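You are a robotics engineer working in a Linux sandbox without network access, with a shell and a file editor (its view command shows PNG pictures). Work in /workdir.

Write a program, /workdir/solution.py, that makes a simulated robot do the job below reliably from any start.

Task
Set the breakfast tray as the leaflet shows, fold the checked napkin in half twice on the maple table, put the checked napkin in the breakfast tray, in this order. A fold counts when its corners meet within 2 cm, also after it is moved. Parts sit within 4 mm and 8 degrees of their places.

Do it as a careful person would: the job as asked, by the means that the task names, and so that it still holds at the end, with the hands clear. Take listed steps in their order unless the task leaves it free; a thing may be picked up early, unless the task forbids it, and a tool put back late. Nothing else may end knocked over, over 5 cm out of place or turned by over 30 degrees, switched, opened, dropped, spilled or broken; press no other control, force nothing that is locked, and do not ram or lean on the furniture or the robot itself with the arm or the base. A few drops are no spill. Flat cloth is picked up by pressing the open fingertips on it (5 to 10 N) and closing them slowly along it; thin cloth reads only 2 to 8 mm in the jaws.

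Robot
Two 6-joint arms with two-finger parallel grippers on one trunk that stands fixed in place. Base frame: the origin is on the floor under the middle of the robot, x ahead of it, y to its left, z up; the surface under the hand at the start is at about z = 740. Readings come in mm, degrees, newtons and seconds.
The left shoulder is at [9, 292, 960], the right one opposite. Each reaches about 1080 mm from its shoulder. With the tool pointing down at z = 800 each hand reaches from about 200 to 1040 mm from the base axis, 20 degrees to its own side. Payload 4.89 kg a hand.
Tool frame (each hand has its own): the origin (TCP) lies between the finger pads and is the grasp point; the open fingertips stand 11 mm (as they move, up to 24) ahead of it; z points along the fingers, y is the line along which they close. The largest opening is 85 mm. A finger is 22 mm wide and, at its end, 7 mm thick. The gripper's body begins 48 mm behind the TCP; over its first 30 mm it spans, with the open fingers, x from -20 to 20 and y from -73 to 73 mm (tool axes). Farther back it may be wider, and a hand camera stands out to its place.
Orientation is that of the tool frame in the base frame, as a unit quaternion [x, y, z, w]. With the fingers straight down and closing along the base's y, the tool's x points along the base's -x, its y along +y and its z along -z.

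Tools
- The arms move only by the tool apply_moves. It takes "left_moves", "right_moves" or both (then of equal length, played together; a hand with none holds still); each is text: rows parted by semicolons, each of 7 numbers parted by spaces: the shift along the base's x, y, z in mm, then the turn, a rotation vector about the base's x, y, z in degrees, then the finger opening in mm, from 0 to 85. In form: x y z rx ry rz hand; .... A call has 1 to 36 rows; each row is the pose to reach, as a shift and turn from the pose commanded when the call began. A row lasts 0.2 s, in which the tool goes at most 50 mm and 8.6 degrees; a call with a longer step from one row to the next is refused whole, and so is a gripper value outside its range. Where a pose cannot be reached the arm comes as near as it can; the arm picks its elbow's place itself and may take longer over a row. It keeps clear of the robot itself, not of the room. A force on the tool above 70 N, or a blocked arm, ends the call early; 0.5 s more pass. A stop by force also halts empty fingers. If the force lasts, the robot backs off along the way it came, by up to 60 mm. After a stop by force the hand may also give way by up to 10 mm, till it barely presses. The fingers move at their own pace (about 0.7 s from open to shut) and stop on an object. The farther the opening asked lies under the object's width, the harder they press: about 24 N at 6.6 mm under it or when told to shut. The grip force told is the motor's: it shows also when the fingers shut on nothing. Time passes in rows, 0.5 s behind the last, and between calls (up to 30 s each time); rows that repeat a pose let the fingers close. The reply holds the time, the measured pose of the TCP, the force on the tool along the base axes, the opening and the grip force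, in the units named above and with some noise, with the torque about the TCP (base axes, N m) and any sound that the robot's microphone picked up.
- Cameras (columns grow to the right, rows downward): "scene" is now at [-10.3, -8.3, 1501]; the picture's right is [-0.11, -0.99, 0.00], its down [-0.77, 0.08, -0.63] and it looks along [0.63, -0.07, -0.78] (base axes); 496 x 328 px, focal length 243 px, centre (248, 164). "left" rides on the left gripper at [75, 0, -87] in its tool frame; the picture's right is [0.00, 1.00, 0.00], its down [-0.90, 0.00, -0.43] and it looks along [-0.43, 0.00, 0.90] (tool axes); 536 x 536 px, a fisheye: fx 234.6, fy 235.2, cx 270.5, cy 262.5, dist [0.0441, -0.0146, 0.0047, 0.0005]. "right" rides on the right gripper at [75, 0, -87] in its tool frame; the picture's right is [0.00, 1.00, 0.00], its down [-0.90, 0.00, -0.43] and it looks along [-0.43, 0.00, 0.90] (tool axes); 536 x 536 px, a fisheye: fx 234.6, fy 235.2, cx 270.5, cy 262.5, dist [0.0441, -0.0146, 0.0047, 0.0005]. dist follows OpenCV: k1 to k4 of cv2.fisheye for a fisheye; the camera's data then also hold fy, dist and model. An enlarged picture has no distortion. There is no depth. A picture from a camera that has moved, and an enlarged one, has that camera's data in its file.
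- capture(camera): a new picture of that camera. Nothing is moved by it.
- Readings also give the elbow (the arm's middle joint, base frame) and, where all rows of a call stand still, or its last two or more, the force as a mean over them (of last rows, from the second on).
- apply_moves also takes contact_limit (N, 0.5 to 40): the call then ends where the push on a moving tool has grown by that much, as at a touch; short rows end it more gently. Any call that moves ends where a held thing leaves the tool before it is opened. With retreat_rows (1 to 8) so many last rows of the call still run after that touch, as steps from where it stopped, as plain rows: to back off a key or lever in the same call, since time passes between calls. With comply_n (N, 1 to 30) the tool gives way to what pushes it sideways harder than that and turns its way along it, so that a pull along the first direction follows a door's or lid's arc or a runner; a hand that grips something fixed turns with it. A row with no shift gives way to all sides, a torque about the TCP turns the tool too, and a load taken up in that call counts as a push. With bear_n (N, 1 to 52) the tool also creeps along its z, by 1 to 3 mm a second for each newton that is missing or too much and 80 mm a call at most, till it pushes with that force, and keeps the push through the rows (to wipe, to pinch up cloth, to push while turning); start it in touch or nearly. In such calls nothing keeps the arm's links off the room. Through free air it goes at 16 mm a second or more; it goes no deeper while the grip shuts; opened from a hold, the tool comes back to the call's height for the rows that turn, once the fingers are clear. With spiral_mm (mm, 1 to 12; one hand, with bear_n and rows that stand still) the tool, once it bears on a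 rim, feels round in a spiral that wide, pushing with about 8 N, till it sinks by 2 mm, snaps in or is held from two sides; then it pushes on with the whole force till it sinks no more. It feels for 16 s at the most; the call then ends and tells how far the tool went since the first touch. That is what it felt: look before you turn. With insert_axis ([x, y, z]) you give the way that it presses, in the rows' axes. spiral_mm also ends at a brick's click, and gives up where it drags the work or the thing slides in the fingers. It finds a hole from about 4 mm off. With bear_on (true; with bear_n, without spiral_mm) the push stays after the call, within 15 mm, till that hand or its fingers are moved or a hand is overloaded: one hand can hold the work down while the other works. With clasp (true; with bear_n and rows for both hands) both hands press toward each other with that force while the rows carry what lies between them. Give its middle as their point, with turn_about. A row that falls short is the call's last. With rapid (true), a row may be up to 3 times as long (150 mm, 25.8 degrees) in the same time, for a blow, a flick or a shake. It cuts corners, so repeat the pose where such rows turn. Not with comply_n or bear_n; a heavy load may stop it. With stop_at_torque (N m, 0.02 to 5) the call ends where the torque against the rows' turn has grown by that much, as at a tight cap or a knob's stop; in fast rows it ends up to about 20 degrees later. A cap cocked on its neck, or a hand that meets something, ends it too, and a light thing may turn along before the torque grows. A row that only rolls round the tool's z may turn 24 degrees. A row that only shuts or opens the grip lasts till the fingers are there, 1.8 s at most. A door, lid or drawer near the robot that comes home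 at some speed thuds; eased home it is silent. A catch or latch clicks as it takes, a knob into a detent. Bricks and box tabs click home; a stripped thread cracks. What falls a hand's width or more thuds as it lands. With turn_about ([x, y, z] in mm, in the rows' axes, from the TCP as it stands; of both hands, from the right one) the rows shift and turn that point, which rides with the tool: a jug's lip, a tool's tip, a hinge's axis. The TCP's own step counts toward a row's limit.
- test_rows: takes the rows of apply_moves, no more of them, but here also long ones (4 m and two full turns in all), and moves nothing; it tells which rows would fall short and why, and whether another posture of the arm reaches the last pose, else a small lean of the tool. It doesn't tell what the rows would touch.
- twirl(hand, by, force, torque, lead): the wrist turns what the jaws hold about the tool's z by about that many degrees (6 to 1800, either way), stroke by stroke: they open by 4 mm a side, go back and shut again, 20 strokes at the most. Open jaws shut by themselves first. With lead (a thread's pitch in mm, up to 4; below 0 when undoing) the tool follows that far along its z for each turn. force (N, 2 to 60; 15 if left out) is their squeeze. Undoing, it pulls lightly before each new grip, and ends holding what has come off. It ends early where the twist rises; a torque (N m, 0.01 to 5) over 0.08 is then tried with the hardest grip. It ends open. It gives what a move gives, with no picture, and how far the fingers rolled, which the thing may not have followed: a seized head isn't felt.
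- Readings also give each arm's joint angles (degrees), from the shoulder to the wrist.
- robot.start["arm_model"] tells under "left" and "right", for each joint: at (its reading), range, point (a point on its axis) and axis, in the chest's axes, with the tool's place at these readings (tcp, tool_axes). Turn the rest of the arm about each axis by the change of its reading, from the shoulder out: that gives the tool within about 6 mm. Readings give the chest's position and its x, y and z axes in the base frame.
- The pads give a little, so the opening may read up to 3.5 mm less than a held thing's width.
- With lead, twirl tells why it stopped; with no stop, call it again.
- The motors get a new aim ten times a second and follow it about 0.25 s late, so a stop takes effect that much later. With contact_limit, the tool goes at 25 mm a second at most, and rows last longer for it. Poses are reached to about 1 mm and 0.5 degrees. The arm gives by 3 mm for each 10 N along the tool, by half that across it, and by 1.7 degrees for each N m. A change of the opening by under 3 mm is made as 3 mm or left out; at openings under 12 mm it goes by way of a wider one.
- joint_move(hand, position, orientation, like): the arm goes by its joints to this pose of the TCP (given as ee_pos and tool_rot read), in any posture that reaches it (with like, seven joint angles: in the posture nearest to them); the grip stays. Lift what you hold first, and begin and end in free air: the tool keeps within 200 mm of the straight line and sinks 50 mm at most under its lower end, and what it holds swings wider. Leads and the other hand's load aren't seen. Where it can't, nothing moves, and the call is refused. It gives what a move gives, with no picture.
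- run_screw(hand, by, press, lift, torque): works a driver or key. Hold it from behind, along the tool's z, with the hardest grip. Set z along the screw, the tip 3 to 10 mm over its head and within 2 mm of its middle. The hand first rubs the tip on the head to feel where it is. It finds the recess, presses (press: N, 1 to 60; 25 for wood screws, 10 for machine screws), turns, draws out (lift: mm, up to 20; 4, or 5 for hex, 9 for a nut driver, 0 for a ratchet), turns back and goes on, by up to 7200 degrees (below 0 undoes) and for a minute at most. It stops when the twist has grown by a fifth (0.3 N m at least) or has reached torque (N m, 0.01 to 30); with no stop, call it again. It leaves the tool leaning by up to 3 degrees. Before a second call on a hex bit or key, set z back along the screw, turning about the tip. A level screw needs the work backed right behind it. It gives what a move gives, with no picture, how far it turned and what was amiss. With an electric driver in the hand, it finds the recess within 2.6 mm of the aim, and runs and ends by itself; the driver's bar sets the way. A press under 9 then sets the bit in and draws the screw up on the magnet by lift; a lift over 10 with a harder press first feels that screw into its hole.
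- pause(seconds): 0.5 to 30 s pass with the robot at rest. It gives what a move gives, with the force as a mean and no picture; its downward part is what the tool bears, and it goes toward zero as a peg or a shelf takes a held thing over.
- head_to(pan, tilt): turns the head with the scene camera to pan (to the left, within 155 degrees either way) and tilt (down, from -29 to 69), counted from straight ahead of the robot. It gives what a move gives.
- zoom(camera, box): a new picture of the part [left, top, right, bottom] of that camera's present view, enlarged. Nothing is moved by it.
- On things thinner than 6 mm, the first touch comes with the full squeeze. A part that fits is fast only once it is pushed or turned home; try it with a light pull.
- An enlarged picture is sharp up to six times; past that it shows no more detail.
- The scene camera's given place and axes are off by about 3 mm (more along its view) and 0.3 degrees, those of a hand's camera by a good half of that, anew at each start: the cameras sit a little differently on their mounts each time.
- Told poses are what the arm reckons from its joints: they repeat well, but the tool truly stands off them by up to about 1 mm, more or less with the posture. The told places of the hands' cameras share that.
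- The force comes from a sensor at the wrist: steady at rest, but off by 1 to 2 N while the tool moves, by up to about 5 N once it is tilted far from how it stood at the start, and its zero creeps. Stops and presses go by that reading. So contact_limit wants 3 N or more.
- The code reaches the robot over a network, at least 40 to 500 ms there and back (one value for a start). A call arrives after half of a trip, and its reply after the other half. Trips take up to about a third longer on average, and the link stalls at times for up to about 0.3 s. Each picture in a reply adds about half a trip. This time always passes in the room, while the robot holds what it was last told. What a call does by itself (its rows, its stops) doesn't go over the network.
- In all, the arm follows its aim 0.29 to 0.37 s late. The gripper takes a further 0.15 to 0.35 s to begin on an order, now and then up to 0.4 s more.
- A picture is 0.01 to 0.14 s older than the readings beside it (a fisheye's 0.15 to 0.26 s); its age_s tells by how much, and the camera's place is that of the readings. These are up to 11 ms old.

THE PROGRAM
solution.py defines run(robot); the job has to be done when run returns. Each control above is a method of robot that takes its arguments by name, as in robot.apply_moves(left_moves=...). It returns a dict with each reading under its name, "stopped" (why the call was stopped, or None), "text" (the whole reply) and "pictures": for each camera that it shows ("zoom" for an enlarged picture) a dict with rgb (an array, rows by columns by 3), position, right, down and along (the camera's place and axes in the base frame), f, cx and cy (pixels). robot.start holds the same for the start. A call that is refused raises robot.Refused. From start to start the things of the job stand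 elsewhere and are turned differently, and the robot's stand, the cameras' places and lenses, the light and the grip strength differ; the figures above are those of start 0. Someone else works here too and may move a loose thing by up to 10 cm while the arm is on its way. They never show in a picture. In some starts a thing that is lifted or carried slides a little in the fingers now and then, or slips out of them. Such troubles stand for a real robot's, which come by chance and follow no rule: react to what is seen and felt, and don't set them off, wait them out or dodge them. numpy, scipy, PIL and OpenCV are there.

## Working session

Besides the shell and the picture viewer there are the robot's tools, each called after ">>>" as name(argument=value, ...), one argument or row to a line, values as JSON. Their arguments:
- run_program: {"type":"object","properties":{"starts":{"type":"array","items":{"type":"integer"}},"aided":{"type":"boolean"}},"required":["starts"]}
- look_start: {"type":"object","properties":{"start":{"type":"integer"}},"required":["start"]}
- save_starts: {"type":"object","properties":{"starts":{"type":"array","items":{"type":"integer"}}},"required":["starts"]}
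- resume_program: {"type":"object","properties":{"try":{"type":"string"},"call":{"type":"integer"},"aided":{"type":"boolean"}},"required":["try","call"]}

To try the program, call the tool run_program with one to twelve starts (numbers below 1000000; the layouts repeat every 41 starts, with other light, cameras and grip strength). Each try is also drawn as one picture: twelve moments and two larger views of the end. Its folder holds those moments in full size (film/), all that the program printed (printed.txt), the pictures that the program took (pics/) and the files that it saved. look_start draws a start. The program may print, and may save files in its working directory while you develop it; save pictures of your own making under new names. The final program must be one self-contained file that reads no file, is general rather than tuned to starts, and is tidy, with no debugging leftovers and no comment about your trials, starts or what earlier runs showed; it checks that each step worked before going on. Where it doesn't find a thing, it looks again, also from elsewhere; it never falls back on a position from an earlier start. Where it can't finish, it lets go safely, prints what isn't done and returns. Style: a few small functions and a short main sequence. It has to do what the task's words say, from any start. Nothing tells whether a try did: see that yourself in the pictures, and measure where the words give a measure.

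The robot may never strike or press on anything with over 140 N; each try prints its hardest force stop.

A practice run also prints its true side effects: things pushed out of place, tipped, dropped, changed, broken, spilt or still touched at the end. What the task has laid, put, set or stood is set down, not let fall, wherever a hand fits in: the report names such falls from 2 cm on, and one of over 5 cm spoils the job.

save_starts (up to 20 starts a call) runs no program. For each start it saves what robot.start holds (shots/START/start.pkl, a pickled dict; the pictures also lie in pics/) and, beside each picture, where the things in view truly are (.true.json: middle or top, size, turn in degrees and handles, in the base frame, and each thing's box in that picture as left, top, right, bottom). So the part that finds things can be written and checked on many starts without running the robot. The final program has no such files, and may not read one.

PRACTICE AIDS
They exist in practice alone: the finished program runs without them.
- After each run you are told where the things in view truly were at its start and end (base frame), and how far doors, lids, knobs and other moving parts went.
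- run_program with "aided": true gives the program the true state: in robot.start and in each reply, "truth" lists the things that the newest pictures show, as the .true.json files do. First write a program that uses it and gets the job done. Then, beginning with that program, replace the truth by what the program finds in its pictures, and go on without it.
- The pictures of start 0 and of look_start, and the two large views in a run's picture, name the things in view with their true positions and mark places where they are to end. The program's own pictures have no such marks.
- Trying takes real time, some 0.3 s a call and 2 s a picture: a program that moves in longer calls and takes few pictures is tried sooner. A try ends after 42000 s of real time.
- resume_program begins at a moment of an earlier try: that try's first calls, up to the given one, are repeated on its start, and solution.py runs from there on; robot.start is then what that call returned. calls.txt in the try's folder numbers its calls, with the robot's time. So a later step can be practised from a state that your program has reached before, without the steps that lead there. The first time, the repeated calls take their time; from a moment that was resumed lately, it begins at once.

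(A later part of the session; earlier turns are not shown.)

```bash
cd /workdir && cat src/d_act.py
```

```text
# ---------------------------------------------------------------- handling the napkin

GAPE = 42.0             # opening at the start of a pinch
REACH = GAPE / 2 + 9    # a pinch is centred this far inside the hem, so both fingertips stand on the cloth
MARGIN = 15.0           # and this far from the corner beside it
SPINE = 8.0             # or this far from a crease, so the fingers take the crease itself
NEAREST = 113.0         # least distance between the two hands
HANG = 300.0            # height from which the napkin hangs free
POISED = 27.0           # height at which a held hem is still clear of the table
JUT = 24.0              # how far the folded napkin stands out over the table's edge to be gripped
SCOOP = 50.0            # the fingers come at it there this far turned to their hand's own side
ASKEW = 14.0            # the napkin lies this far turned the other way, so it droops less
ASIDE = 118.0           # and at least this far from the middle, where the arm has room
LEANING = 445.0         # a hand can lean back toward the trunk from this far ahead
THIN = 4.6              # a pinch of few layers reads less than this
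STACK = 2.6             # four layers, gripped by their faces, read more than this
PRESS = 4.0             # force with which fingertips flatten or slide the cloth


@dataclass
class Hold:
    """Two pinches on one border, in the order that has the cloth on the left.

    Each is a place and the border's direction there. `corners` holds, in the same order,
    the napkin's corner at each pinch, or None.
    """
    places: tuple
    directions: tuple
    corners: tuple
    merit: float

    @property
    def span(self):
        return dist(*self.places)

    @property
    def turn(self):
        """Heading from the border into the cloth."""
        return float(wrap(bearing(self.places[0] - self.places[1]) - 90, 360))

    @property
    def straight(self):
        """Whether it is at two well seen corners with a straight side between them."""
        chord = unit(self.places[1] - self.places[0])
        return (all(self.corners) and max(corner.flaw for corner in self.corners) < ROUGH
                and self.span > SIDE - 80 and min(way @ chord for way in self.directions) > 0.92)

    @property
    def promise(self):
        skew = max(abs(wrap(bearing(way) - self.turn - 90, 180)) for way in self.directions)
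        flaws = sum(corner.flaw for corner in self.corners if corner)
        return self.merit + 100 * self.straight - 0.2 * abs(self.turn) - skew - flaws

    def feasible(self, cloth, bench):
        return all(bench.free(place, perp(along)) and cloth.covers(place + np.outer((-10, 20), perp(along))).all()
                   for place, along in zip(self.places, self.directions))


def grip_place(corner, along, inward):
    """Where a corner is pinched, by its side `along`."""
    return corner.tip + (MARGIN + corner.lack) * along + (REACH + min(corner.lack, 4)) * inward


def side_hold(a, b, merit):
    """The hold at two corners, each by that of its sides which leads toward the other."""
    sides = [max(((c.first, c.second), (c.second, c.first)), key=lambda side: side[0] @ (other.tip - c.tip))
             for c, other in ((a, b), (b, a))]
    return Hold((grip_place(a, *sides[0]), grip_place(b, *sides[1])), (sides[0][0], -sides[1][0]), (a, b), merit)


def side_holds(cloth):
    """Holds at two neighbouring corners, or, on a napkin that lies well open, at both ends of a long hem."""
    found = [side_hold(a, b, 300) for a, b in permutations(cloth.corners, 2)
             if (cloth.yellow_hems(a) - cloth.yellow_hems(b)) % 2 and 160 < dist(a.tip, b.tip) < SIDE + 12
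             and perp(b.tip - a.tip) @ (cloth.centre - a.tip) > 0]
    for hem in cloth.hems if cloth.openness > 0.53 else ():
        a, b = cloth.rough_corner(hem, 1), cloth.rough_corner(hem, -1)
        if hem.length > 80 and SIDE - 75 < dist(a.tip, b.tip) < SIDE + 12:
            found.append(side_hold(a, b, 225 + hem.length / 4))
    return found


def corner_holds(cloth):
    """Holds at a corner, or else at the end of a hem, and at a place of the outline half a side away."""
    ends = [(corner, way, 200 if corner.flaw < WHOLE else 170) for corner in cloth.corners for way in (1, -1)]
    for hem in cloth.hems if cloth.openness > 0.48 else ():
        ends += [(Corner(tip, first, ROUGH), way, dist(tip, cloth.centre) - 100)
                 for tip, first, way in ((hem.start, hem.along, 1), (hem.end, perp(hem.along), -1)) if hem.length > 135]
    ring, found = cloth.outline, []
    tangents = np.roll(ring, -6, 0) - np.roll(ring, 6, 0)
    for corner, way, merit in ends:
        along, inward = (corner.first, corner.second)[::way]
        offsets = (ring - corner.tip) @ (along + 1j * inward)
        angles, place = np.angle(offsets, deg=True), grip_place(corner, along, inward)
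        for k in np.flatnonzero((-10 < angles) & (angles < 30) & (np.abs(np.abs(offsets) - 145) < 25))[::3]:
            border = unit(tangents[k])
            other = ring[k] + REACH * perp(border)
            if way * border @ along > 0.8 and 108 < dist(place, other) < 150:
                found.append(Hold((place, other)[::way], (way * along, border)[::way], (corner, None)[::way],
                                  merit - 2 * abs(angles[k]) - abs(dist(place, other) - 138) / 2))
    return found


def tips(cloth, bench):
    """Places to lift the napkin by with one hand: how promising each is, and the way into the cloth from it."""
    options = [(dist(c.tip, cloth.centre) + 110 - 4 * c.flaw, c.tip + 45 * c.inward, c.inward) for c in cloth.corners]
    ring = cloth.outline
    for tip, before, after in zip(ring[::3], np.roll(ring, 12, 0)[::3], np.roll(ring, -12, 0)[::3]):
        inward = perp(unit(after - before))
        if cloth.covers(tip + 45 * inward):
            options.append((dist(tip, cloth.centre) + ((before + after) - 2 * tip) @ inward - 50, tip + 30 * inward, inward))
    return [(promise, spot, inward) for promise, spot, inward in options
            if bench.free(spot, inward) and dist(spot, ARM_BASE['right']) < 890]


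def look_down(rig, xy, half=230):
    """Look at a square of the table with the right hand's camera."""
    rig.travel(left=pose(PARK['left'], HIGH, 0, 0, 0, 85), right=pose(xy + (50, 0), TABLE + 1.9 * half, 0, 0, 0, 85))
    return see_cloth(rig.tiles('right', xy, half), xy, half)


def fingers_at(xy, height, yaw, tilt=0.0, lean=0.0):
    """The way point that has the tips of nearly shut fingers at a height above the table."""
    return aim(np.array([*xy, TABLE + height]), TOUCH - TABLE, yaw, tilt, lean=lean)


def abreast(middle, span, height, turn=0.0):
    """Way points for two hands that hold a border, cameras outward. They lean apart where the wrists would meet."""
    tilt = max(0.0, NEAREST + 120 * np.sin(np.radians(turn)) ** 2 - span) / 9
    side = heading(turn + 90) * span / 2
    return {'left': fingers_at(middle + side, height, turn - 90, tilt),
            'right': fingers_at(middle - side, height, turn + 90, tilt)}


def together(steps):
    return {hand: [step[hand] for step in steps] for hand in steps[0]}


def raised(ways, height, grip=KEEP):
    return {hand: np.r_[way[:2], way[2] + height, way[3:6], grip] for hand, way in ways.items()}


def stroke(rig, hands, start, end, force):
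    """Let a push on the table build up, then move the fingers at an even pace.

    The slight rocking keeps the rows at their normal length.
    """
    def row(hand, opening, rock):
        way = rig.pose(hand)
        return pose(z=way[2] + finger_length(opening) - finger_length(start), yaw=way[3] + 0.6 * rock, grip=opening)

    openings = [start, start, *np.linspace(start, end, int(abs(end - start) / 5) + 1)]
    rig.move(bear_n=force, **{hand: [row(hand, gap, k % 2 == 0) for k, gap in enumerate(openings)] for hand in hands})


def pinch(rig, ways, clearance, force):
    """Press open fingertips on the cloth and close them."""
    rig.move(**together([raised(ways, 45, GAPE), raised(ways, clearance)]))
    rig.move(contact_limit=4, **raised(ways, -13))
    stroke(rig, ways, GAPE, 0, force)


def unpinch(rig, hands):
    """Undo a pinch: the fingertips press lightly and draw the ridge flat as they open."""
    rig.move(contact_limit=3, **{hand: pose(z=TOUCH - 8) for hand in hands})
    stroke(rig, hands, 0, GAPE, PRESS)
    rig.move(step=30, **{hand: pose(z=TOUCH + 70) for hand in hands})


def put_down(rig, hands, ahead):
    """Set down what the hands trail. The fingers come down pointing ahead, so the hem is not tucked under them."""
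    def ways(hand):
        now = rig.pose(hand)
        xy, lean = (now[:3] + attitude(now).apply([0, 0, TOUCH - TABLE]))[:2], 30 * np.sign(ahead @ heading(now[3] + 90))
        return [fingers_at(xy, height, now[3], now[4], slant) for height, slant in ((POISED, lean), (10, lean), (10, 0))]

    if hands:
        rig.insist(step=20, **{hand: ways(hand) for hand in hands})
        unpinch(rig, hands)


def let_go(rig, hands):
    rig.move(**{hand: pose(grip=GAPE) for hand in hands})
    rig.move(step=30, **{hand: pose(z=TOUCH + 110) for hand in hands})


def holding(rig):
    return [hand for hand in HANDS if rig.grip[hand] < 1 and rig.width(hand) > 0.8]


def grasp(rig, ways, forces=(7, 10)):
    """Pinch, and again more firmly, till every hand feels cloth."""
    missed = ways
    for force in forces:
        pinch(rig, missed, 9, force)
        missed = {hand: way for hand, way in missed.items() if hand not in holding(rig)}
        if not missed:
            return True
        unpinch(rig, missed)
    return False


def trail_out(rig, lane, hand, side):
    """Trail the napkin along the table from the place that one hand holds; it starts on the given side."""
    other = HANDS[hand == 'left']
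    start, end = (lane + (130, y * side) for y in (210, -210))
    rig.insist(**{hand: pose(z=TOUCH + 300), other: [pose(z=HIGH, grip=85), pose(PARK[other], HIGH, 0, 0, 0)]})
    rig.insist(**{hand: [fingers_at(start, 350, 0), pose(), fingers_at(end, POISED + 8, 0)]})
    put_down(rig, [hand], end - start)


def lift_by_tip(rig, lane, options):
    """Trail the napkin out with the right hand, by the best of some places where the fingers get few layers."""
    if not options:
        raise Trouble('the napkin lies where the fingers cannot get at it')
    for spare in (1, 0):
        _, spot, inward = max(options, key=lambda option: option[0])
        options = [option for option in options if dist(option[1], spot) > 70]
        yaw = easy_yaw('right', spot, bearing(inward) - 90)
        ways = {'right': fingers_at(spot, 0, yaw)}
        rig.travel(**raised(ways, 150, GAPE))
        pinch(rig, ways, 24, 7)
        if holding(rig) and (rig.width('right') < THIN or not spare or not options):
            return trail_out(rig, lane, 'right', np.sign(inward @ heading(yaw + 90)))
        let_go(rig, ['right'])
        if not options:
            break


def approach(rig, hold):
    """How both hands can stand over a hold, turned its way or the opposite way, and the way points to it."""
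    middle = np.mean(hold.places, 0)
    for turn, order in ((hold.turn, (0, 1)), (wrap(hold.turn + 180, 360), (1, 0))):
        ways = abreast(middle, hold.span, 0, turn)
        for hand, k in zip(HANDS, order):
            ways[hand][3] += wrap(bearing(hold.directions[k]) - ways[hand][3], 180)
        steps = [abreast(middle, 340, 220), abreast(middle, 290, 190, turn), raised(ways, 110, GAPE), ways]
        if abs(turn) < 105 and rig.reaches(**together(steps)):
            return turn, steps
    return None


def lay_sideways(rig, lane, hold, turn):
    """Trail the napkin along the front edge with the held corner in front, so that a whole side comes to lie there.

    Tells where the napkin should be now.
    """
    side = 1 if hold.corners[0] else -1
    final = 85 * side * (1 if turn == hold.turn else -1)
    middle, depth = np.mean(hold.places, 0), lane[0] + 60 + hold.span / 2
    start, end = (np.array([depth, side * y - 40 * np.sign(final)]) for y in (190, -190))
    rig.insist(**together([abreast(middle, hold.span, 250, turn)]
                          + [abreast(middle + k * (start - middle), hold.span, 335, turn + k * (0.8 * final - turn))
                             for k in (0, 0.2, 0.4, 0.6, 0.8, 1, 1, 1)]))
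    rig.insist(step=30, **abreast(end, hold.span, POISED, final))
    put_down(rig, holding(rig), end - start)
    return end + (55, side * 125)


def hoist(rig, lane, hold, turn):
    """Lift the napkin by a side till it hangs and draw the hands apart till the side is taut; tells their distance."""
    start, end = np.mean(hold.places, 0), lane + (80, 0)
    taut = SIDE - sum(abs((place - corner.tip) @ way) for place, way, corner in zip(hold.places, hold.directions, hold.corners))
    span = taut if taut < hold.span + 10 else hold.span
    rig.insist(**together([abreast(start + k * (end - start), hold.span + k * (span - hold.span),
                                   130 + k * (HANG - 130), turn * (1 - k)) for k in np.linspace(0, 1, 5)]))
    if span < taut and len(holding(rig)) == 2:
        if rig.move(step=2.5, contact_limit=4, **abreast(end, taut, HANG)):
            return dist(rig.position('left'), rig.position('right')) - 6
    return taut


def draw_on(rig, lane, stance, depth):
    """Draw the lower half of the hanging napkin onto the table over the front edge, which smooths it."""
    rig.insist(**together([stance(lane + (-10, 0), HANG), stance(lane + (-10, 0), 185)]))
    rig.insist(step=28, **together([stance(lane + (x, 0), z) for x, z in ((140, 185), (210, 105), (depth, 105))]))


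def lay_down(rig, lane, stance):
    """Leave the held border on the napkin, well behind the one that lies in front."""
    rig.insist(step=30, **together([stance(lane + (x, 0), z) for x, z in ((230, 100), (205, 55), (168, POISED))]))
    put_down(rig, HANDS, heading(180))


def trailing_corners(rig, middle, length, flaw):
    """The two corners that lie on the table near a place while the opposite border is held; the left one first."""
    tips = []
    for hand, first_side in (('left', heading(-90)), ('right', heading(0))):
        guess = middle + (0, SIGN[hand] * length / 2)
        cloth = see_cloth([rig.zoom(hand, guess, 90)], guess, 90)
        corner = cloth and cloth.outer_corner(guess, first_side)
        if not corner or corner.flaw > flaw:
            return None
        tips.append(np.array([cloth.vertex(corner)[0], corner.tip[1]]))
    return tips if abs(dist(*tips) - length) < flaw + 2 else None


def lay_out(rig, lane, stance, length, depth, flaws, lag=np.inf):
    """Draw the hanging napkin onto the table, and anew while its lower corners do not lie true; tells where they lie.

    Corners that end more than `lag` behind their place, or behind one another, betray a hem that is folded in.
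    """
    middle = lane + (depth - 170, 0)
    for attempt, flaw in enumerate(flaws):
        if attempt:
            rig.insist(**together([stance(lane + (x, 0), HANG) for x in (depth - 90, 40)]))
        draw_on(rig, lane, stance, depth)
        if len(holding(rig)) < 2:
            break
        tips = trailing_corners(rig, middle, length, flaw)
        if tips and max(tips[0][0], tips[1][0]) - min(tips[0][0], tips[1][0], middle[0] - 2) < lag:
            return tips
    return None


def fold_over(rig, stance, tips, height):
    """Bring the held corners over two lying ones and down to a height."""
    middle, turn = np.mean(tips, 0), bearing(tips[0] - tips[1]) - 90
    rig.insist(step=20, **together([stance(middle + x * heading(turn), z, turn)
                                    for x, z in ((120, 95), (60, 55), (REACH - 2, POISED), (REACH - 2, height))]))


def slip_out(rig, hand, outward):
    """Let go of a corner that is held by its faces: the finger on top opens, the other is drawn out from under it."""
    way = rig.pose(hand)
    across = attitude(way).apply([0, 1, 0])
    opened = way[:3] - 7 * across * np.sign(across[:2] @ outward)
    rig.move(**{hand: pose(opened[:2], opened[2], grip=14)})
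    rig.move(step=10, **{hand: [pose(opened[:2] + d * outward, opened[2] + z) for d, z in ((0, 0), (18, 3), (30, 22))]})
    rig.move(**{hand: pose(z=way[2] + 100, lean=0)})


def neat(cloth, length, width, slack, least=0):
    """The corners of the napkin if it lies as a rectangle of that size."""
    if cloth is None:
        return None
    corners, stray = cloth.box()
    sides = sorted(dist(corners[k].tip, corners[k + 1].tip) for k in range(2))
    return corners if max(abs(sides[1] - length), abs(sides[0] - width), stray) < slack and sides[0] > least else None


def slide(rig, spot, yaw, goal, turned):
    """Press two fingertips on the folded napkin and slide it, to the front first, where nothing is in the way."""
    ways = {'right': fingers_at(spot, 0, yaw)}
    rig.travel(**raised(ways, 90, 80))
    rig.move(**raised(ways, 4))
    rig.move(contact_limit=3, **raised(ways, -20))
    bend = (min(spot[0], goal[0] + 40), spot[1])
    rig.move(step=12, bear_n=PRESS, right=[pose(spot), pose(bend), pose(goal, yaw=turned)])
    rig.move(step=30, right=pose(z=TOUCH + 60))


def push_to_edge(rig, hand, edge, corners, jut):
    """Slide the folded napkin till the near corner that a hand is to take juts out.

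    Tells where that corner and the one behind it are, and where along x the edge runs.
    """
    side, skew, width, measured = SIGN[hand], -ASKEW * SIGN[hand], None, False
    for _ in range(5):
        inward = max((corner.first for corner in corners), key=lambda way: way[0])
        tips = np.array([corner.tip for corner in corners])
        far, width = tips[np.argmax(tips @ (inward - side * perp(inward)))], width or np.ptp(tips @ inward)
        tip = far - width * inward
        if measured and abs(edge - tip[0] - jut) < 4 and side * tip[1] > ASIDE - 10:
            return tip, far, edge
        goal, ahead = np.array([edge - jut, side * ASIDE]), heading(skew)
        slide(rig, tip + 75 * inward + side * 70 * perp(inward), bearing(inward),
              goal + 75 * ahead + side * 70 * perp(ahead), skew)
        length = np.ptp(tips @ perp(inward))
        cloth = look_down(rig, goal + 70 * ahead + side * length / 2 * perp(ahead), 60 + length / 2)
        corners = neat(cloth, length, width - 3, 14)
        if not corners:
            break
        edge, measured = see_edge(cloth, edge), True
    return None


def under(hand, xy, height, lean, opening):
    """The way point of a leaning hand that has its lower fingertip at a place."""
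    side = SIGN[hand]
    way = pose(xy, TABLE + height, side * (SCOOP - 90), 0, side * lean, opening)
    way[:3] -= attitude(way).apply([0, -side * opening / 2, finger_length(opening)])
    return way


def take_corner(rig, hand, tip, edge, least):
    """Grip a jutting corner by its faces; tells where the fingertips are, if what they hold is thick enough."""
    ahead, spot = heading(SIGN[hand] * SCOOP), np.array([edge - 11.5, tip[1] + SIGN[hand] * 19])
    for lean in (55, 50, 45, 40):
        steps = [under(hand, spot, 110, 0, 75)] + [under(hand, spot - back * ahead, z, lean, 75)
                                                   for back, z in ((20, 50), (42, 10), (42, -30), (14, -34))]
        if rig.reaches(**{hand: steps}):
            break
    rig.travel(**{hand: steps[:2]})
    rig.move(step=25, **{hand: steps[2:]})
    for _ in range(3):
        rise = [under(hand, spot - (out, 0), z, lean, opening)
                for out, z, opening in [(0, -30, 72), *np.linspace((0, -18, 56), (3, 2, 33), 4)]]
        if not rig.move(contact_limit=4, **{hand: rise}):
            break
        spot = spot - (4, 0)
    spot = spot - (3, 0)
    rig.move(**{hand: [under(hand, spot, 2, lean, opening) for opening in (22, 11, 0)]})
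    if rig.width(hand) > least:
        return spot
    rig.move(**{hand: under(hand, spot, 0, lean, 30)})
    rig.move(step=25, **{hand: [under(hand, spot - 45 * ahead, 0, lean, 30), under(hand, spot, 110, 0, 30)]})
    return None


def lay_in_tray(rig, tray):
    """Trail the hanging napkin across the tray's floor, away from the block and the same face up as it lay.

    The hand leans back at the end as far as the arm allows, so the corner is not bent.
    """
    length, floor = SIDE / 2 ** 0.5 - 24, FLOOR - TABLE
    ahead = outward(tray.middle)
    turns = [wrap(tray.yaw + a - ahead + 120, 360) - 120 for a in (45, 135)]
    for lean, turn in product((40, 25, 0), sorted(turns, key=abs)):
        back, yaw = heading(ahead + turn), ahead + turn + 90 - ASKEW
        ways = [fingers_at(tray.middle + (share * length - 72) * back, floor + height, yaw, lean=-lean * slant)
                for share, height, slant in ((1.1, HANG, 0), (1.1, length + 15, 0), (0.3, 0.25 * length, 0.8), (0, 9, 1))]
        if rig.reaches(right=ways):
            break
    rig.insist(step=30, right=[*ways[:2], pose(), pose()])
    rig.insist(step=20, right=ways[2:])
    slip_out(rig, 'right', heading(yaw + 90))
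```

```bash
cd /workdir && cat src/b_tray.py; cat dev/t_f3.py
```

```text
# ---------------------------------------------------------------- seeing the table, the trays and the parts

FLOOR = TABLE + 4.5     # floor of either tray
BLOCK = TABLE + 17      # top of the block with the holes
HOLES = ((-88.3, 21), (-22.5, 21), (37.9, 16), (93.4, 16))    # place along the row, radius
ROW = 120.9             # distance of the row from the tray's middle
EGG_RADII = (21.1, 24.7, 31.3)      # across, to the blunt end, to the point
EGG_SEAT = 25.0         # height of an egg's foot above that of its cup
MIDDLE = np.array([740.0, -150.0])      # about the middle of the table
UP = np.array([0.0, 0.0, 1.0])


@dataclass
class Tray:
    centre: np.ndarray
    yaw: float
    size: tuple = (250, 330)

    def at(self, along, across):
        return self.centre + along * heading(self.yaw) + across * heading(self.yaw + 90)

    @property
    def middle(self):
        """The middle of the free floor beside the block."""
        return self.at(0, -39)

    def hole(self, k):
        return self.at(HOLES[k][0], ROW)

    def depth(self, xy):
        """How far a place lies inside the outline; below 0 outside."""
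        offset = np.asarray(xy) - self.centre
        return np.minimum(self.size[0] / 2 - np.abs(offset @ heading(self.yaw)),
                          self.size[1] / 2 - np.abs(offset @ heading(self.yaw + 90)))


@dataclass
class Bench:
    front: np.ndarray   # middle of the table's front edge
    tray: Tray
    side: Tray
    seats: dict = field(default_factory=dict)   # where the part in each hole was last seen

    def note_seat(self, k, foot):
        self.seats[k] = foot
        self.tray.centre += (foot[:2] - self.tray.hole(k)) / 2

    @property
    def lane(self):
        """The place on the front edge behind which the napkin is folded."""
        return np.array([self.front[0], max(self.front[1] + 45, -60)])

    def ground(self, xy):
        return FLOOR if max(self.tray.depth(xy), self.side.depth(xy)) > 0 else TABLE

    def free(self, xy, closing):
        """Whether both fingertips of a pinch come down on the table or on a tray's floor, clear of the rest."""
        tips = xy + np.outer((-24, 24), closing)
        depths = [tray.depth(tips) for tray in (self.tray, self.side)]
        return (tips[:, 0].min() > self.front[0] + 5 and all(d.max() < -16 or d.min() > 26 for d in depths)
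                and min(dist(xy, self.tray.hole(k)) for k in range(4)) > 100)


@dataclass
class Kind:
    """A round part. It is gripped `waist` above its foot, `ahead` in front of the TCP."""
    name: str
    profile: tuple      # heights and radii of what shows
    width: float
    waist: float
    ahead: float
    clear: float        # least score of a sighting

    @property
    def height(self):
        return self.profile[-1][0]


CUP = Kind('egg cup', ((0, 19.5), (21, 19.5), (22, 22), (43.5, 24.5)), 49, 43, 0, 0.4)
EGG = Kind('egg', ((18, 20), (24, 21), (34, 20), (42, 17.3), (49, 12.8), (54, 6.3), (55.5, 1)), 41, 24.2, 15, 0.17)
SALT = Kind('salt shaker', ((0, 14.5), (56.5, 14.5)), 30, 44, 0, 0.06)
PEPPER = Kind('pepper shaker', SALT.profile, 30, 44, 0, 0.06)


def cells(top, radius):
    steps = np.arange(-int(radius / top.scale), int(radius / top.scale) + 1) * top.scale
    return np.dstack(np.meshgrid(steps, steps, indexing='ij'))


def contrast(image, depth, band):
    """How much higher an image is just inside a shape than just outside; `depth` is 0 on its outline."""
    weight = depth * np.exp(-(depth / band) ** 2 / 2)
    weight /= np.where(weight > 0, weight[weight > 0].sum(), -weight[weight < 0].sum())
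    return cv2.filter2D(np.asarray(image, np.float32), -1, weight.astype(np.float32))


def peaks(top, score, centre, radius, least):
    """The places near a centre where a score has a high point above `least`, the highest first."""
    high = np.argwhere((score == ndimage.maximum_filter(score, int(25 / top.scale))) & (score > least) & top.seen)
    found = []
    for cell in sorted(high, key=lambda cell: -score[tuple(cell)]):
        if dist(top.world(cell), centre[:2]) < radius:
            patch = cv2.getRectSubPix(np.asarray(score, np.float32), (5, 5), tuple(map(float, cell[::-1])))
            patch = cv2.resize(patch, (25, 25), interpolation=cv2.INTER_CUBIC)
            found.append(top.world(cell + (np.array(np.unravel_index(patch.argmax(), patch.shape)) - 12) / 5))
    return found


def see_rectangle(top, image, size, least):
    """The tray of a size inside whose outline an image is higher than outside."""
    grid = cells(top, np.hypot(*size) / 2 + 30)

    def fit(yaw):
        score = contrast(image * top.seen, Tray(0, yaw, size).depth(grid) + 6, 8)
        return score.max(), yaw, np.unravel_index(score.argmax(), score.shape)

    rough = max(map(fit, range(0, 180, 4)))[1]
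    score, yaw, cell = max(map(fit, np.arange(rough - 3, rough + 3.1, 0.5)))
    return Tray(top.world(cell), yaw, size) if score > least else None


def hole_score(top, k, band):
    return contrast(-top.light, HOLES[k][1] - np.linalg.norm(cells(top, 35), axis=-1), band)


def see_tray(top, known=None):
    """The breakfast tray: darker and redder than the table. Its holes tell which way round it is."""
    brown = np.clip(np.minimum(top.red * 14, -top.light * 3), 0, 1) * (top.yellow > -0.15)
    tray = see_rectangle(top, brown, (250, 330), 0.25)
    if tray is None or known:
        return tray and Tray(tray.centre, known.yaw + wrap(tray.yaw - known.yaw, 180))
    scores, shifts = [hole_score(top, k, 3) for k in range(4)], cells(top, 21).reshape(-1, 2)

    def fit(yaw):
        score = np.min([top.at(scores[k], Tray(tray.centre + shifts, yaw).hole(k)) for k in range(4)], 0)
        return score.max(), yaw, score.argmax()

    _, yaw, k = max(fit(tray.yaw + half + turn) for half in (0, -180) for turn in range(-3, 4))
    return Tray(tray.centre + shifts[k], yaw)


def see_side_tray(top):
    grey = (top.yellow < -0.25) & (np.abs(top.red + 0.25) < 0.15) & (top.light < -0.2)
    return see_rectangle(top, grey, (280, 330), 0.35)


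def see_front(top):
    """The middle of the table's front edge; the wood that is seen begins with the front face below it."""
    wood = (top.seen & (np.abs(top.red) < 0.2) & (np.abs(top.yellow) < 0.2) & (top.light > -0.8))
    wood = largest(morph(wood, cv2.MORPH_OPEN, 15 / top.scale))
    columns = wood.sum(0) * top.scale > 150
    front = np.median(wood.argmax(0)[columns])
    rows = wood[int(front + 200 / top.scale):int(front + 750 / top.scale)]
    return top.world((front - 0.5, np.median(rows.argmax(1)))) + (10, 648)


def silhouette(top, profile, foot, axis=UP):
    """How far the cells around the foot of a round part lie inside its outline."""
    side, turns = unit(np.cross(axis, (1, 1, 1))), np.array([heading(a) for a in range(0, 360, 5)])
    ring = turns @ np.array([side, np.cross(axis, side)])
    rays = np.vstack([foot + height * axis + radius * ring for height, radius in profile]) - top.eye
    points = top.eye[:2] + rays[:, :2] * (top.z - top.eye[2]) / rays[:, 2:] - foot[:2]
    return np.min((points @ turns.T).max(0) - cells(top, 75) @ turns.T, axis=-1)


def colour(top, kind):
    """An image in which a kind of part stands out: cups are blue, eggs reddish, the salt is white, the pepper black."""
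    blue = top.light - top.red - top.yellow
    return {CUP.name: -top.red - top.yellow, EGG.name: top.red,
            SALT.name: np.clip(blue, 0, 0.6), PEPPER.name: np.clip(-blue - 0.8, 0, 0.6)}[kind.name]


def dot_rings(top):
    """Responds to the six holes in a shaker's cap."""
    level = np.log(blur(top.rgb[..., 1], 0.4 / top.scale) + 8)
    disc = cv2.getStructuringElement(cv2.MORPH_ELLIPSE, (2 * int(2.5 / top.scale) + 1,) * 2)
    dots = blur(cv2.morphologyEx(level, cv2.MORPH_BLACKHAT, disc), 0.5 / top.scale)

    def ring(first):
        shifts = (5.5 / top.scale * heading(a) for a in range(first, first + 360, 60))
        return [cv2.warpAffine(dots, np.array([[1, 0, b], [0, 1, a]]), dots.shape[::-1]) for a, b in shifts]

    return np.max([np.min(ring(a), 0) - np.mean(ring(a + 30), 0) for a in range(0, 60, 10)], 0)


def is_white(picture, xy, foot):
    """Tells the salt from the pepper by the side that faces the camera."""
    facing = bearing(picture['position'][:2] - xy)
    side = [(*(xy + 15 * heading(facing + a)), foot + z) for a in (-25, 0, 25) for z in (18, 25, 32)]
    cap = [(*(xy + 10 * heading(a)), foot + SALT.height) for a in range(0, 360, 45)]
    levels = [ndimage.map_coordinates(picture['rgb'][..., 2], project(picture, p).T[::-1], order=0) for p in (side, cap)]
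    return np.median(levels[0]) > 0.7 * np.median(levels[1])


def see_shapes(picture, kind, foot, radius, scale=0.5):
    """The feet of the upright parts of a kind's shape within `radius` of `foot`."""
    shaker = kind in (SALT, PEPPER)
    top = Top([picture], foot, radius + 55, foot[2] + (kind.height if shaker else kind.waist), scale)
    if shaker:
        score = dot_rings(top)
    else:
        score = contrast(colour(top, kind), silhouette(top, kind.profile, foot), 3 * scale)
    score = np.where(morph(top.seen, cv2.MORPH_ERODE, 30 / scale), score, 0)
    return [np.array([*xy, foot[2]]) for xy in peaks(top, score, foot, radius, kind.clear)]


def see_parts(picture, kind, foot, radius, scale=0.5):
    return [seen for seen in see_shapes(picture, kind, foot, radius, scale)
            if kind not in (SALT, PEPPER) or is_white(picture, seen[:2], seen[2]) == (kind is SALT)]


def see_blots(pictures, kind):
    """Places on the table with a kind's colour and size, whichever way up the part is; the clearest first."""
    top = Top(pictures, MIDDLE, 700, TABLE + 20, 2.0)
    return peaks(top, contrast(colour(top, kind), 20 - np.linalg.norm(cells(top, 60), axis=-1), 8), MIDDLE, 700, 0.1)


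def slopes(image, steep=1e-9):
    """The directions in which an image rises, as complex numbers; they are shorter than 1 where it is not `steep`."""
    rise = np.dstack(np.gradient(image)) @ (1, 1j)
    return rise / np.maximum(np.abs(rise), steep)


def traced(edges, depth, power):
    """How well edges follow a shape's outline: with `power` 1 they rise toward its inside, with 2 either way."""
    line = np.exp(-depth ** 2 / 2)
    return signal.correlate(edges, slopes(depth) ** power * line / line.sum(), 'same', 'fft').real


def see_fallen(picture, kind, ground):
    """The middle of a cup or shaker near a place and the way from its foot to its top, if it does not stand upright."""
    top = Top([picture], ground, 85, ground[2] + 20)
    inside, blue = morph(top.seen, cv2.MORPH_ERODE, 3), -top.red - top.yellow
    body = kind.profile if kind is CUP else ((0, 14.5), (44.5, 14.5))
    own = inside * slopes(blue if kind is CUP else (blue + top.light) * (1 if kind is SALT else -1), 0.06)
    every = inside * (slopes(top.light, 0.03) ** 2 + slopes(top.yellow, 0.03) ** 2) / 2

    def fit(axis):
        middle = ground + UP * (kind.height / 2 if axis[2] else np.mean(np.transpose(kind.profile)[1]))
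        foot = middle - axis * kind.height / 2
        score = traced(own, silhouette(top, body, foot, axis), 1) + traced(every, silhouette(top, kind.profile, foot, axis), 2)
        found = top.world(np.unravel_index(score.argmax(), score.shape))
        return score.max() / 2, np.r_[found + (middle - foot)[:2], middle[2]], axis

    score, middle, axis = max(map(fit, [UP, -UP] + [np.r_[heading(a), 0] for a in range(0, 360, 10)]), key=lambda f: f[0])
    return (middle, axis) if score > 0.57 and axis[2] < 1 else None


def see_hole(picture, k, xy, radius):
    top = Top([picture], xy, radius + 32, BLOCK, 0.4)
    return next(iter(peaks(top, hole_score(top, k, 0.8), xy, radius, 0.25)), None)


def egg_outline(eye, centre, axis):
    """Points of an egg's outline as a camera sees it, and the outward directions there."""
    view = unit(centre - eye)
    side, turn = unit(np.cross(view, (0, 0, 1))), np.linspace(0, 2 * np.pi, 90, endpoint=False)[:, None]
    normal = np.cos(turn) * side + np.sin(turn) * np.cross(side, view) - view * 23 / dist(centre, eye)
    across, rise = EGG_RADII[0], normal @ axis
    length = np.where(rise > 0, EGG_RADII[2], EGG_RADII[1])
    point = across ** 2 * normal + ((length ** 2 - across ** 2) * rise)[:, None] * axis
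    return centre + point / np.sqrt((point * normal).sum(1))[:, None], normal


def first_edges(picture, tint, points, normals, reach):
    """For lines that start inside a plain shape: how far from their points the shape ends, and whether it does."""
    steps = np.arange(-reach - 0.5, reach + 0.6, 0.125)
    cells = project(picture, points[:, None] + steps[:, None] * normals[:, None]) - 0.5
    lines = cv2.remap(tint, *np.moveaxis(cells, -1, 0).astype(np.float32), cv2.INTER_LINEAR)
    slope = np.linalg.norm(lines[:, 8:] - lines[:, :-8], axis=2)
    edge = (slope == ndimage.maximum_filter1d(slope, 9)) & (slope > 0.06)
    return steps[edge.argmax(1) + 4], edge.any(1)


def fit_egg(pictures, tints, guess, axis, rim):
    """Fit an egg's outline above a rim; tells the share of it that lies on edges, the egg's centre and its axis."""
    def outlines(state):
        return [egg_outline(picture['position'], centre, unit(state[:3]))
                for picture, centre in zip(pictures, state[3:].reshape(-1, 3))]

    def misfit(state):
        gaps = [((points - edges) * normals).sum(1)[valid] for (points, normals), (edges, valid) in zip(outlines(state), seen)]
        return np.concatenate([*gaps, 0.1 * (state[:3] - start[:3]), 0.03 * (state[3:] - start[3:])])

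    state = start = np.r_[axis, np.tile(guess, len(pictures))]
    for reach, play in ((8, 2), (6, 1), (4, 0.4), (2, 0.15), (1, 0.08)):
        seen, count = [], 0
        for picture, tint, (points, normals) in zip(pictures, tints, outlines(state)):
            offsets, found = first_edges(picture, tint, points, normals, reach)
            seen.append((points + offsets[:, None] * normals, found & (points[:, 2] > rim + 1)))
            count += np.sum(points[:, 2] > rim + 1)
        state = least_squares(misfit, state, loss='cauchy', f_scale=play, max_nfev=25).x
    return np.sum(np.abs(misfit(state)[:-len(state)]) < 0.15) / max(count, 80), state[3:].reshape(-1, 3).mean(0), unit(state[:3])


def see_egg(pictures, guess, rim):
    """The centre of an egg in its cup, and its slant from the upright in degrees along x and y."""
    levels = [np.log(blur(picture['rgb'], 1.2) + 8) for picture in pictures]
    tints = [2 * level - 1.65 * level.mean(2, keepdims=True) for level in levels]
    starts = [(0, (0, 0, 1)), (6, (0, 0, -1))]
    starts += [(rise, (*(side * heading(a)), up)) for rise, side, up in ((0, 0.3, 0.95), (8, 1, 0)) for a in range(0, 360, 60)]
    fits = []
    for rise, axis in starts:
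        fits.append(fit_egg(pictures, tints, guess + (0, 0, rise), axis, rim))
        share, centre, axis = max(fits, key=lambda fit: fit[0])
        if share > 0.9 and len(fits) > 1:
            break
    return (centre, unit(axis[:2]) * np.degrees(np.arccos(axis[2]))) if share > 0.5 else None
import os; os.environ['OMP_NUM_THREADS']=os.environ['OPENBLAS_NUM_THREADS']='1'
import sys; sys.path.insert(0,'dev'); from fallen_data import *; import clean as S; from clean import *
import inspect; from multiprocessing import Pool
src=inspect.getsource(S.see_fallen); src=src[:src.index('    score, middle, axis = max')]+'    return sorted(map(fit, [UP, -UP] + [np.r_[heading(a), 0] for a in range(0, 360, 10)]), key=lambda f: -f[0])\n'
exec(src.replace('def see_fallen','def allf'),S.__dict__)
def job(a):
    s,kn,l=a; p=calibrated(l); kind=getattr(S,kn); g=np.array(l['point'])-(0,0,kind.waist); F=S.allf(p,kind,g)
    T=[(t['centre'][:2],t['tilt'],t['yaw']) for t in l['truth'] if NAMES.get(t['name'])==kn and dist(t['centre'][:2],g[:2])<80]
    return s,round(l['t']),g[:2].round(),T,[(round(float(f[0]),2),f[1][:2].round().tolist(),int(f[2][2]),round(bearing(f[2]))) for f in F[:2]]
J=[(s,kn,l) for s,kn,t0 in ((24,'PEPPER',354),(30,'SALT',407)) for l in [l for l in logged(f'runs/030_start{s}') if l['tag']=='glance' and l['t']>t0][:8]]
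with Pool(2) as P:
    for r in P.map(job,J): print(*r)
```

```bash
cd /workdir && cat src/a_base.py; grep -n "SIDE\b.*=\|HALF.*=" src/c_see.py | head
```

```text
"""Set the breakfast tray, fold the checked napkin twice and lay it in the tray."""
from dataclasses import dataclass, field, replace
from itertools import permutations, product

import cv2
import numpy as np
from scipy import ndimage, signal
from scipy.optimize import least_squares
from scipy.spatial.transform import Rotation

HANDS = ('left', 'right')
SIGN = {'left': 1, 'right': -1}
KEEP = np.nan
TABLE = 740.0           # height of the table top
TOUCH = TABLE + 24.5    # height of the TCP when nearly shut fingertips rest on the table
ARM_BASE = {'left': np.array([60.0, 420.0]), 'right': np.array([60.0, -420.0])}
PARK = {'left': (400, 480), 'right': (400, -600)}
HIGH = 1065.0           # height of a parked hand


class Trouble(Exception):
    """A step cannot be finished."""


# ---------------------------------------------------------------- plane geometry

def unit(v):
    return np.asarray(v, float) / np.linalg.norm(v)


def perp(v):
    return np.array([-v[1], v[0]])


def heading(degrees):
    return np.array([np.cos(np.radians(degrees)), np.sin(np.radians(degrees))])


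def bearing(v):
    return float(np.degrees(np.arctan2(v[1], v[0])))


def wrap(value, period):
    return (value + period / 2) % period - period / 2


def dist(a, b):
    return float(np.linalg.norm(np.subtract(a, b)))


# ---------------------------------------------------------------- arms and cameras

def pose(xy=(KEEP, KEEP), z=KEEP, yaw=KEEP, tilt=KEEP, lean=KEEP, grip=KEEP):
    """A hand's way point; what is left out stays as it is.

    The fingers point down and close across the heading `yaw`. `tilt` swings them toward that
    heading, `lean` swings them to its left. The camera sits on the side opposite the heading.
    """
    return np.array([xy[0], xy[1], z, yaw, tilt, lean, grip], float)


def attitude(p):
    return Rotation.from_euler('ZXY', [p[3], p[5], 180 - p[4]], degrees=True)


def aim(point, back, yaw, tilt, grip=KEEP, lean=0.0):
    """The way point from which the fingers point at a place, `back` mm away."""
    way = pose(point[:2], point[2], yaw, tilt, lean, grip)
    way[:3] -= attitude(way).apply([0, 0, back])
    return way


def finger_length(opening):
    """How far the fingertips stand ahead of the TCP."""
    return float(np.interp(opening, (0, 41, 60, 72, 85), (TOUCH - TABLE, 23.5, 20.5, 16.7, 11)))


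def easy_yaw(hand, xy, yaw):
    """Of the two headings that close the fingers along the same line, the one that suits the arm."""
    outward = bearing(xy - ARM_BASE[hand])
    return outward + wrap(yaw - outward, 180)


def project(picture, points):
    d = np.asarray(points, float) - picture['position']
    x, y, z = d @ picture['right'], d @ picture['down'], d @ picture['along']
    if picture.get('model') == 'fisheye':
        radius = np.hypot(x, y) + 1e-9
        angle = np.arctan2(radius, z)
        scale = angle * np.polyval([*picture['dist'][::-1], 1], angle ** 2) / radius
    else:
        scale = 1 / np.maximum(z, 1e-3)
    return np.stack([picture['cx'] + picture['f'] * x * scale,
                     picture['cy'] + picture.get('fy', picture['f']) * y * scale], -1)


class Rig:
    """The robot, driven by absolute way points."""

    def __init__(self, robot):
        self.robot, self.reply = robot, robot.start
        self.yaw = {hand: 0.0 for hand in HANDS}
        self.grip = {hand: min(85.0, self.width(hand)) for hand in HANDS}
        self.cameras = dict(robot.start['pictures'])
        self.mounted = {hand: (self.position(hand), self.rotation(hand)) for hand in HANDS}
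        self.offset = {camera: np.zeros(3) for camera in (*HANDS, 'scene')}

    def position(self, hand):
        return np.array(self.reply[hand + '_ee_pos'], float)

    def rotation(self, hand):
        return Rotation.from_quat(self.reply[hand + '_tool_rot'])

    def width(self, hand):
        return self.reply[hand + '_gripper_width']

    def pose(self, hand):
        upright = self.rotation(hand) * Rotation.from_euler('Y', -180, degrees=True)
        yaw, lean, tilt = upright.as_euler('ZXY', degrees=True)
        yaw = self.yaw[hand] + wrap(yaw - self.yaw[hand], 360)
        return np.array([*self.position(hand), yaw, -tilt, lean, self.grip[hand]])

    def move(self, step=40, left=None, right=None, **options):
        """Take one hand or both through way points; tells why the move stopped early, if it did."""
        ways = {hand: np.atleast_2d(way) for hand, way in zip(HANDS, (left, right)) if way is not None}
        rapid = options.get('rapid')
        paths = {hand: [self.pose(hand)] for hand in ways}
        for k in range(max(map(len, ways.values()))):
            legs = {hand: np.nan_to_num((way[k] if k < len(way) else pose()) - paths[hand][-1])
                    for hand, way in ways.items()}
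            count = max(max(np.linalg.norm(leg[:3]) / step, np.abs(leg[3:6]).sum() / (20 if rapid else 8))
                        for leg in legs.values())
            count = max(1, int(np.ceil(count)))
            for hand, leg in legs.items():
                start = paths[hand][-1]
                paths[hand] += [start + leg * (i + 1) / count for i in range(count)]
                if rapid:
                    paths[hand].append(start + leg)
        for first in range(1, len(next(iter(paths.values()))), 36):
            stopped = self.send({hand: path[first:first + 36] for hand, path in paths.items()}, options)
            if stopped:
                return stopped
        return None

    def travel(self, **ways):
        """A quick move through free air."""
        return self.move(step=100, rapid=True, **ways)

    def insist(self, step=40, **ways):
        """A move that goes on to its last way point when it is cut short, as by a slip."""
        if self.move(step, **ways):
            self.move(step, **{hand: np.atleast_2d(way)[-1] for hand, way in ways.items()})

    def rows(self, paths):
        rows = {}
        for hand, path in paths.items():
            origin, back, turn, table = self.position(hand), self.rotation(hand).inv(), np.zeros(3), []
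            for way in path:
                short = (attitude(way) * back).as_rotvec(degrees=True)
                turn = min(short, short * (1 - 360 / max(np.linalg.norm(short), 1)), key=lambda v: dist(v, turn))
                table.append((*(way[:3] - origin), *turn, np.clip(np.nan_to_num(way[6], nan=self.grip[hand]), 0, 85)))
            rows[hand + '_moves'] = '; '.join(' '.join(f'{v:.2f}' for v in row) for row in table)
        return rows

    def reaches(self, **paths):
        return 'fall short' not in self.robot.test_rows(**self.rows(paths))['text']

    def send(self, paths, options):
        self.reply = self.robot.apply_moves(**self.rows(paths), **options)
        for hand, path in paths.items():
            self.yaw[hand], self.grip[hand] = path[-1][3], path[-1][6]
        return self.reply['stopped']

    def capture(self, camera):
        self.cameras[camera] = self.robot.capture(camera=camera)['pictures'][camera]
        if camera in HANDS:
            self.mounted[camera] = self.position(camera), self.rotation(camera)
        return self.cameras[camera]

    def camera(self, name):
        """A camera's data at its present place."""
        data = dict(self.cameras[name])
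        if name in HANDS:
            origin, rotation = self.mounted[name]
            turn = self.rotation(name) * rotation.inv()
            data.update({axis: turn.apply(np.array(data[axis])) for axis in ('right', 'down', 'along')})
            data['position'] = self.position(name) + turn.apply(data['position'] - origin)
        return data

    def zoom(self, camera, xy, half, z=TABLE):
        """An enlarged picture of a level square."""
        data = self.camera(camera)
        seen = project(data, [(xy[0] + a, xy[1] + b, z) for a in (-half, half) for b in (-half, half)])
        size = np.array(data['rgb'].shape[1::-1])
        low = np.clip(seen.min(0), 0, size - 24)
        high = np.clip(seen.max(0), low + 24, size)
        picture = dict(self.robot.zoom(camera=camera, box=[int(v) for v in (*low, *high)])['pictures']['zoom'])
        offset = self.offset[camera]
        picture['position'] = picture['position'] + (self.rotation(camera).apply(offset) if camera in HANDS else offset)
        return picture

    def tiles(self, camera, xy, half, z=TABLE):
        """The same in four quarters, for more detail."""
        steps = (-half / 2, half / 2)
        return [self.zoom(camera, (xy[0] + a, xy[1] + b), half / 2 + 12, z) for a in steps for b in steps]


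# ---------------------------------------------------------------- top views

def blur(image, sigma):
    return cv2.GaussianBlur(np.asarray(image, np.float32), (0, 0), sigma)


def morph(mask, operation, radius):
    disc = cv2.getStructuringElement(cv2.MORPH_ELLIPSE, (2 * int(radius) + 1,) * 2)
    return cv2.morphologyEx(mask.astype(np.uint8), operation, disc) > 0


def away(mask):
    return cv2.distanceTransform((~mask).astype(np.uint8), cv2.DIST_L2, 5)


def largest(mask, weight=None):
    labels, count = ndimage.label(mask)
    if not count:
        return mask
    return labels == 1 + np.argmax(ndimage.sum(mask if weight is None else weight, labels, range(1, count + 1)))


class Top:
    """Pictures laid on a level plane; rows run along x, columns along y.

    `light`, `red` and `yellow` are logarithms of the brightness and of two colour ratios, less
    their values on the bare table, so they depend neither on exposure nor on colour cast.
    """

    def __init__(self, pictures, centre, half, z=TABLE + 2, scale=1.0):
        self.z, self.scale, self.origin = z, scale, np.asarray(centre[:2], float) - half
        self.eye = np.asarray(pictures[0]['position'])
        steps = np.arange(int(2 * half / scale)) * scale
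        grid = np.broadcast_arrays(self.origin[0] + steps[:, None], self.origin[1] + steps[None, :], float(z))
        total = weight = 0
        for picture in pictures:
            u, v = np.moveaxis(project(picture, np.stack(grid, -1)) - 0.5, -1, 0).astype(np.float32)
            rows, columns = picture['rgb'].shape[:2]
            share = np.clip(np.minimum(np.minimum(u, columns - 1 - u), np.minimum(v, rows - 1 - v)), 0, 40)
            total = total + share[..., None] * cv2.remap(np.ascontiguousarray(picture['rgb']), u, v, cv2.INTER_LINEAR)
            weight = weight + share
        self.seen = weight > 0
        self.rgb = total / np.maximum(weight, 1e-6)[..., None]
        level = np.clip(blur(self.rgb, 1) / 255, 0.02, 0.985)
        r, g, b = np.moveaxis(np.log(level) - 0.18 * np.log(1 - level ** 4), -1, 0)
        rough = blur(np.abs(blur(g - b, 2) - blur(g - b, 8)), 6)
        plain = self.seen & (rough < 0.035) & (g - b > 0.15)
        plain = plain if plain.any() else np.ones_like(plain)
        bare = plain & (r > np.percentile(r[plain], 80) - 0.25)
        self.light, self.red, self.yellow = (c - np.median(c[bare]) for c in (r, r - g, g - b))

    def world(self, cells):
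        return self.origin + np.asarray(cells, float) * self.scale

    def at(self, image, xy):
        cells = (np.asarray(xy) - self.origin) / self.scale
        flat = cells.reshape(-1, 2).T
        return ndimage.map_coordinates(np.asarray(image, np.float32), flat, order=1).reshape(cells.shape[:-1])
5:SIDE = 293.0    # length of the napkin's side
6:HALF = 142.5    # its width when folded; the crease takes up a little
```

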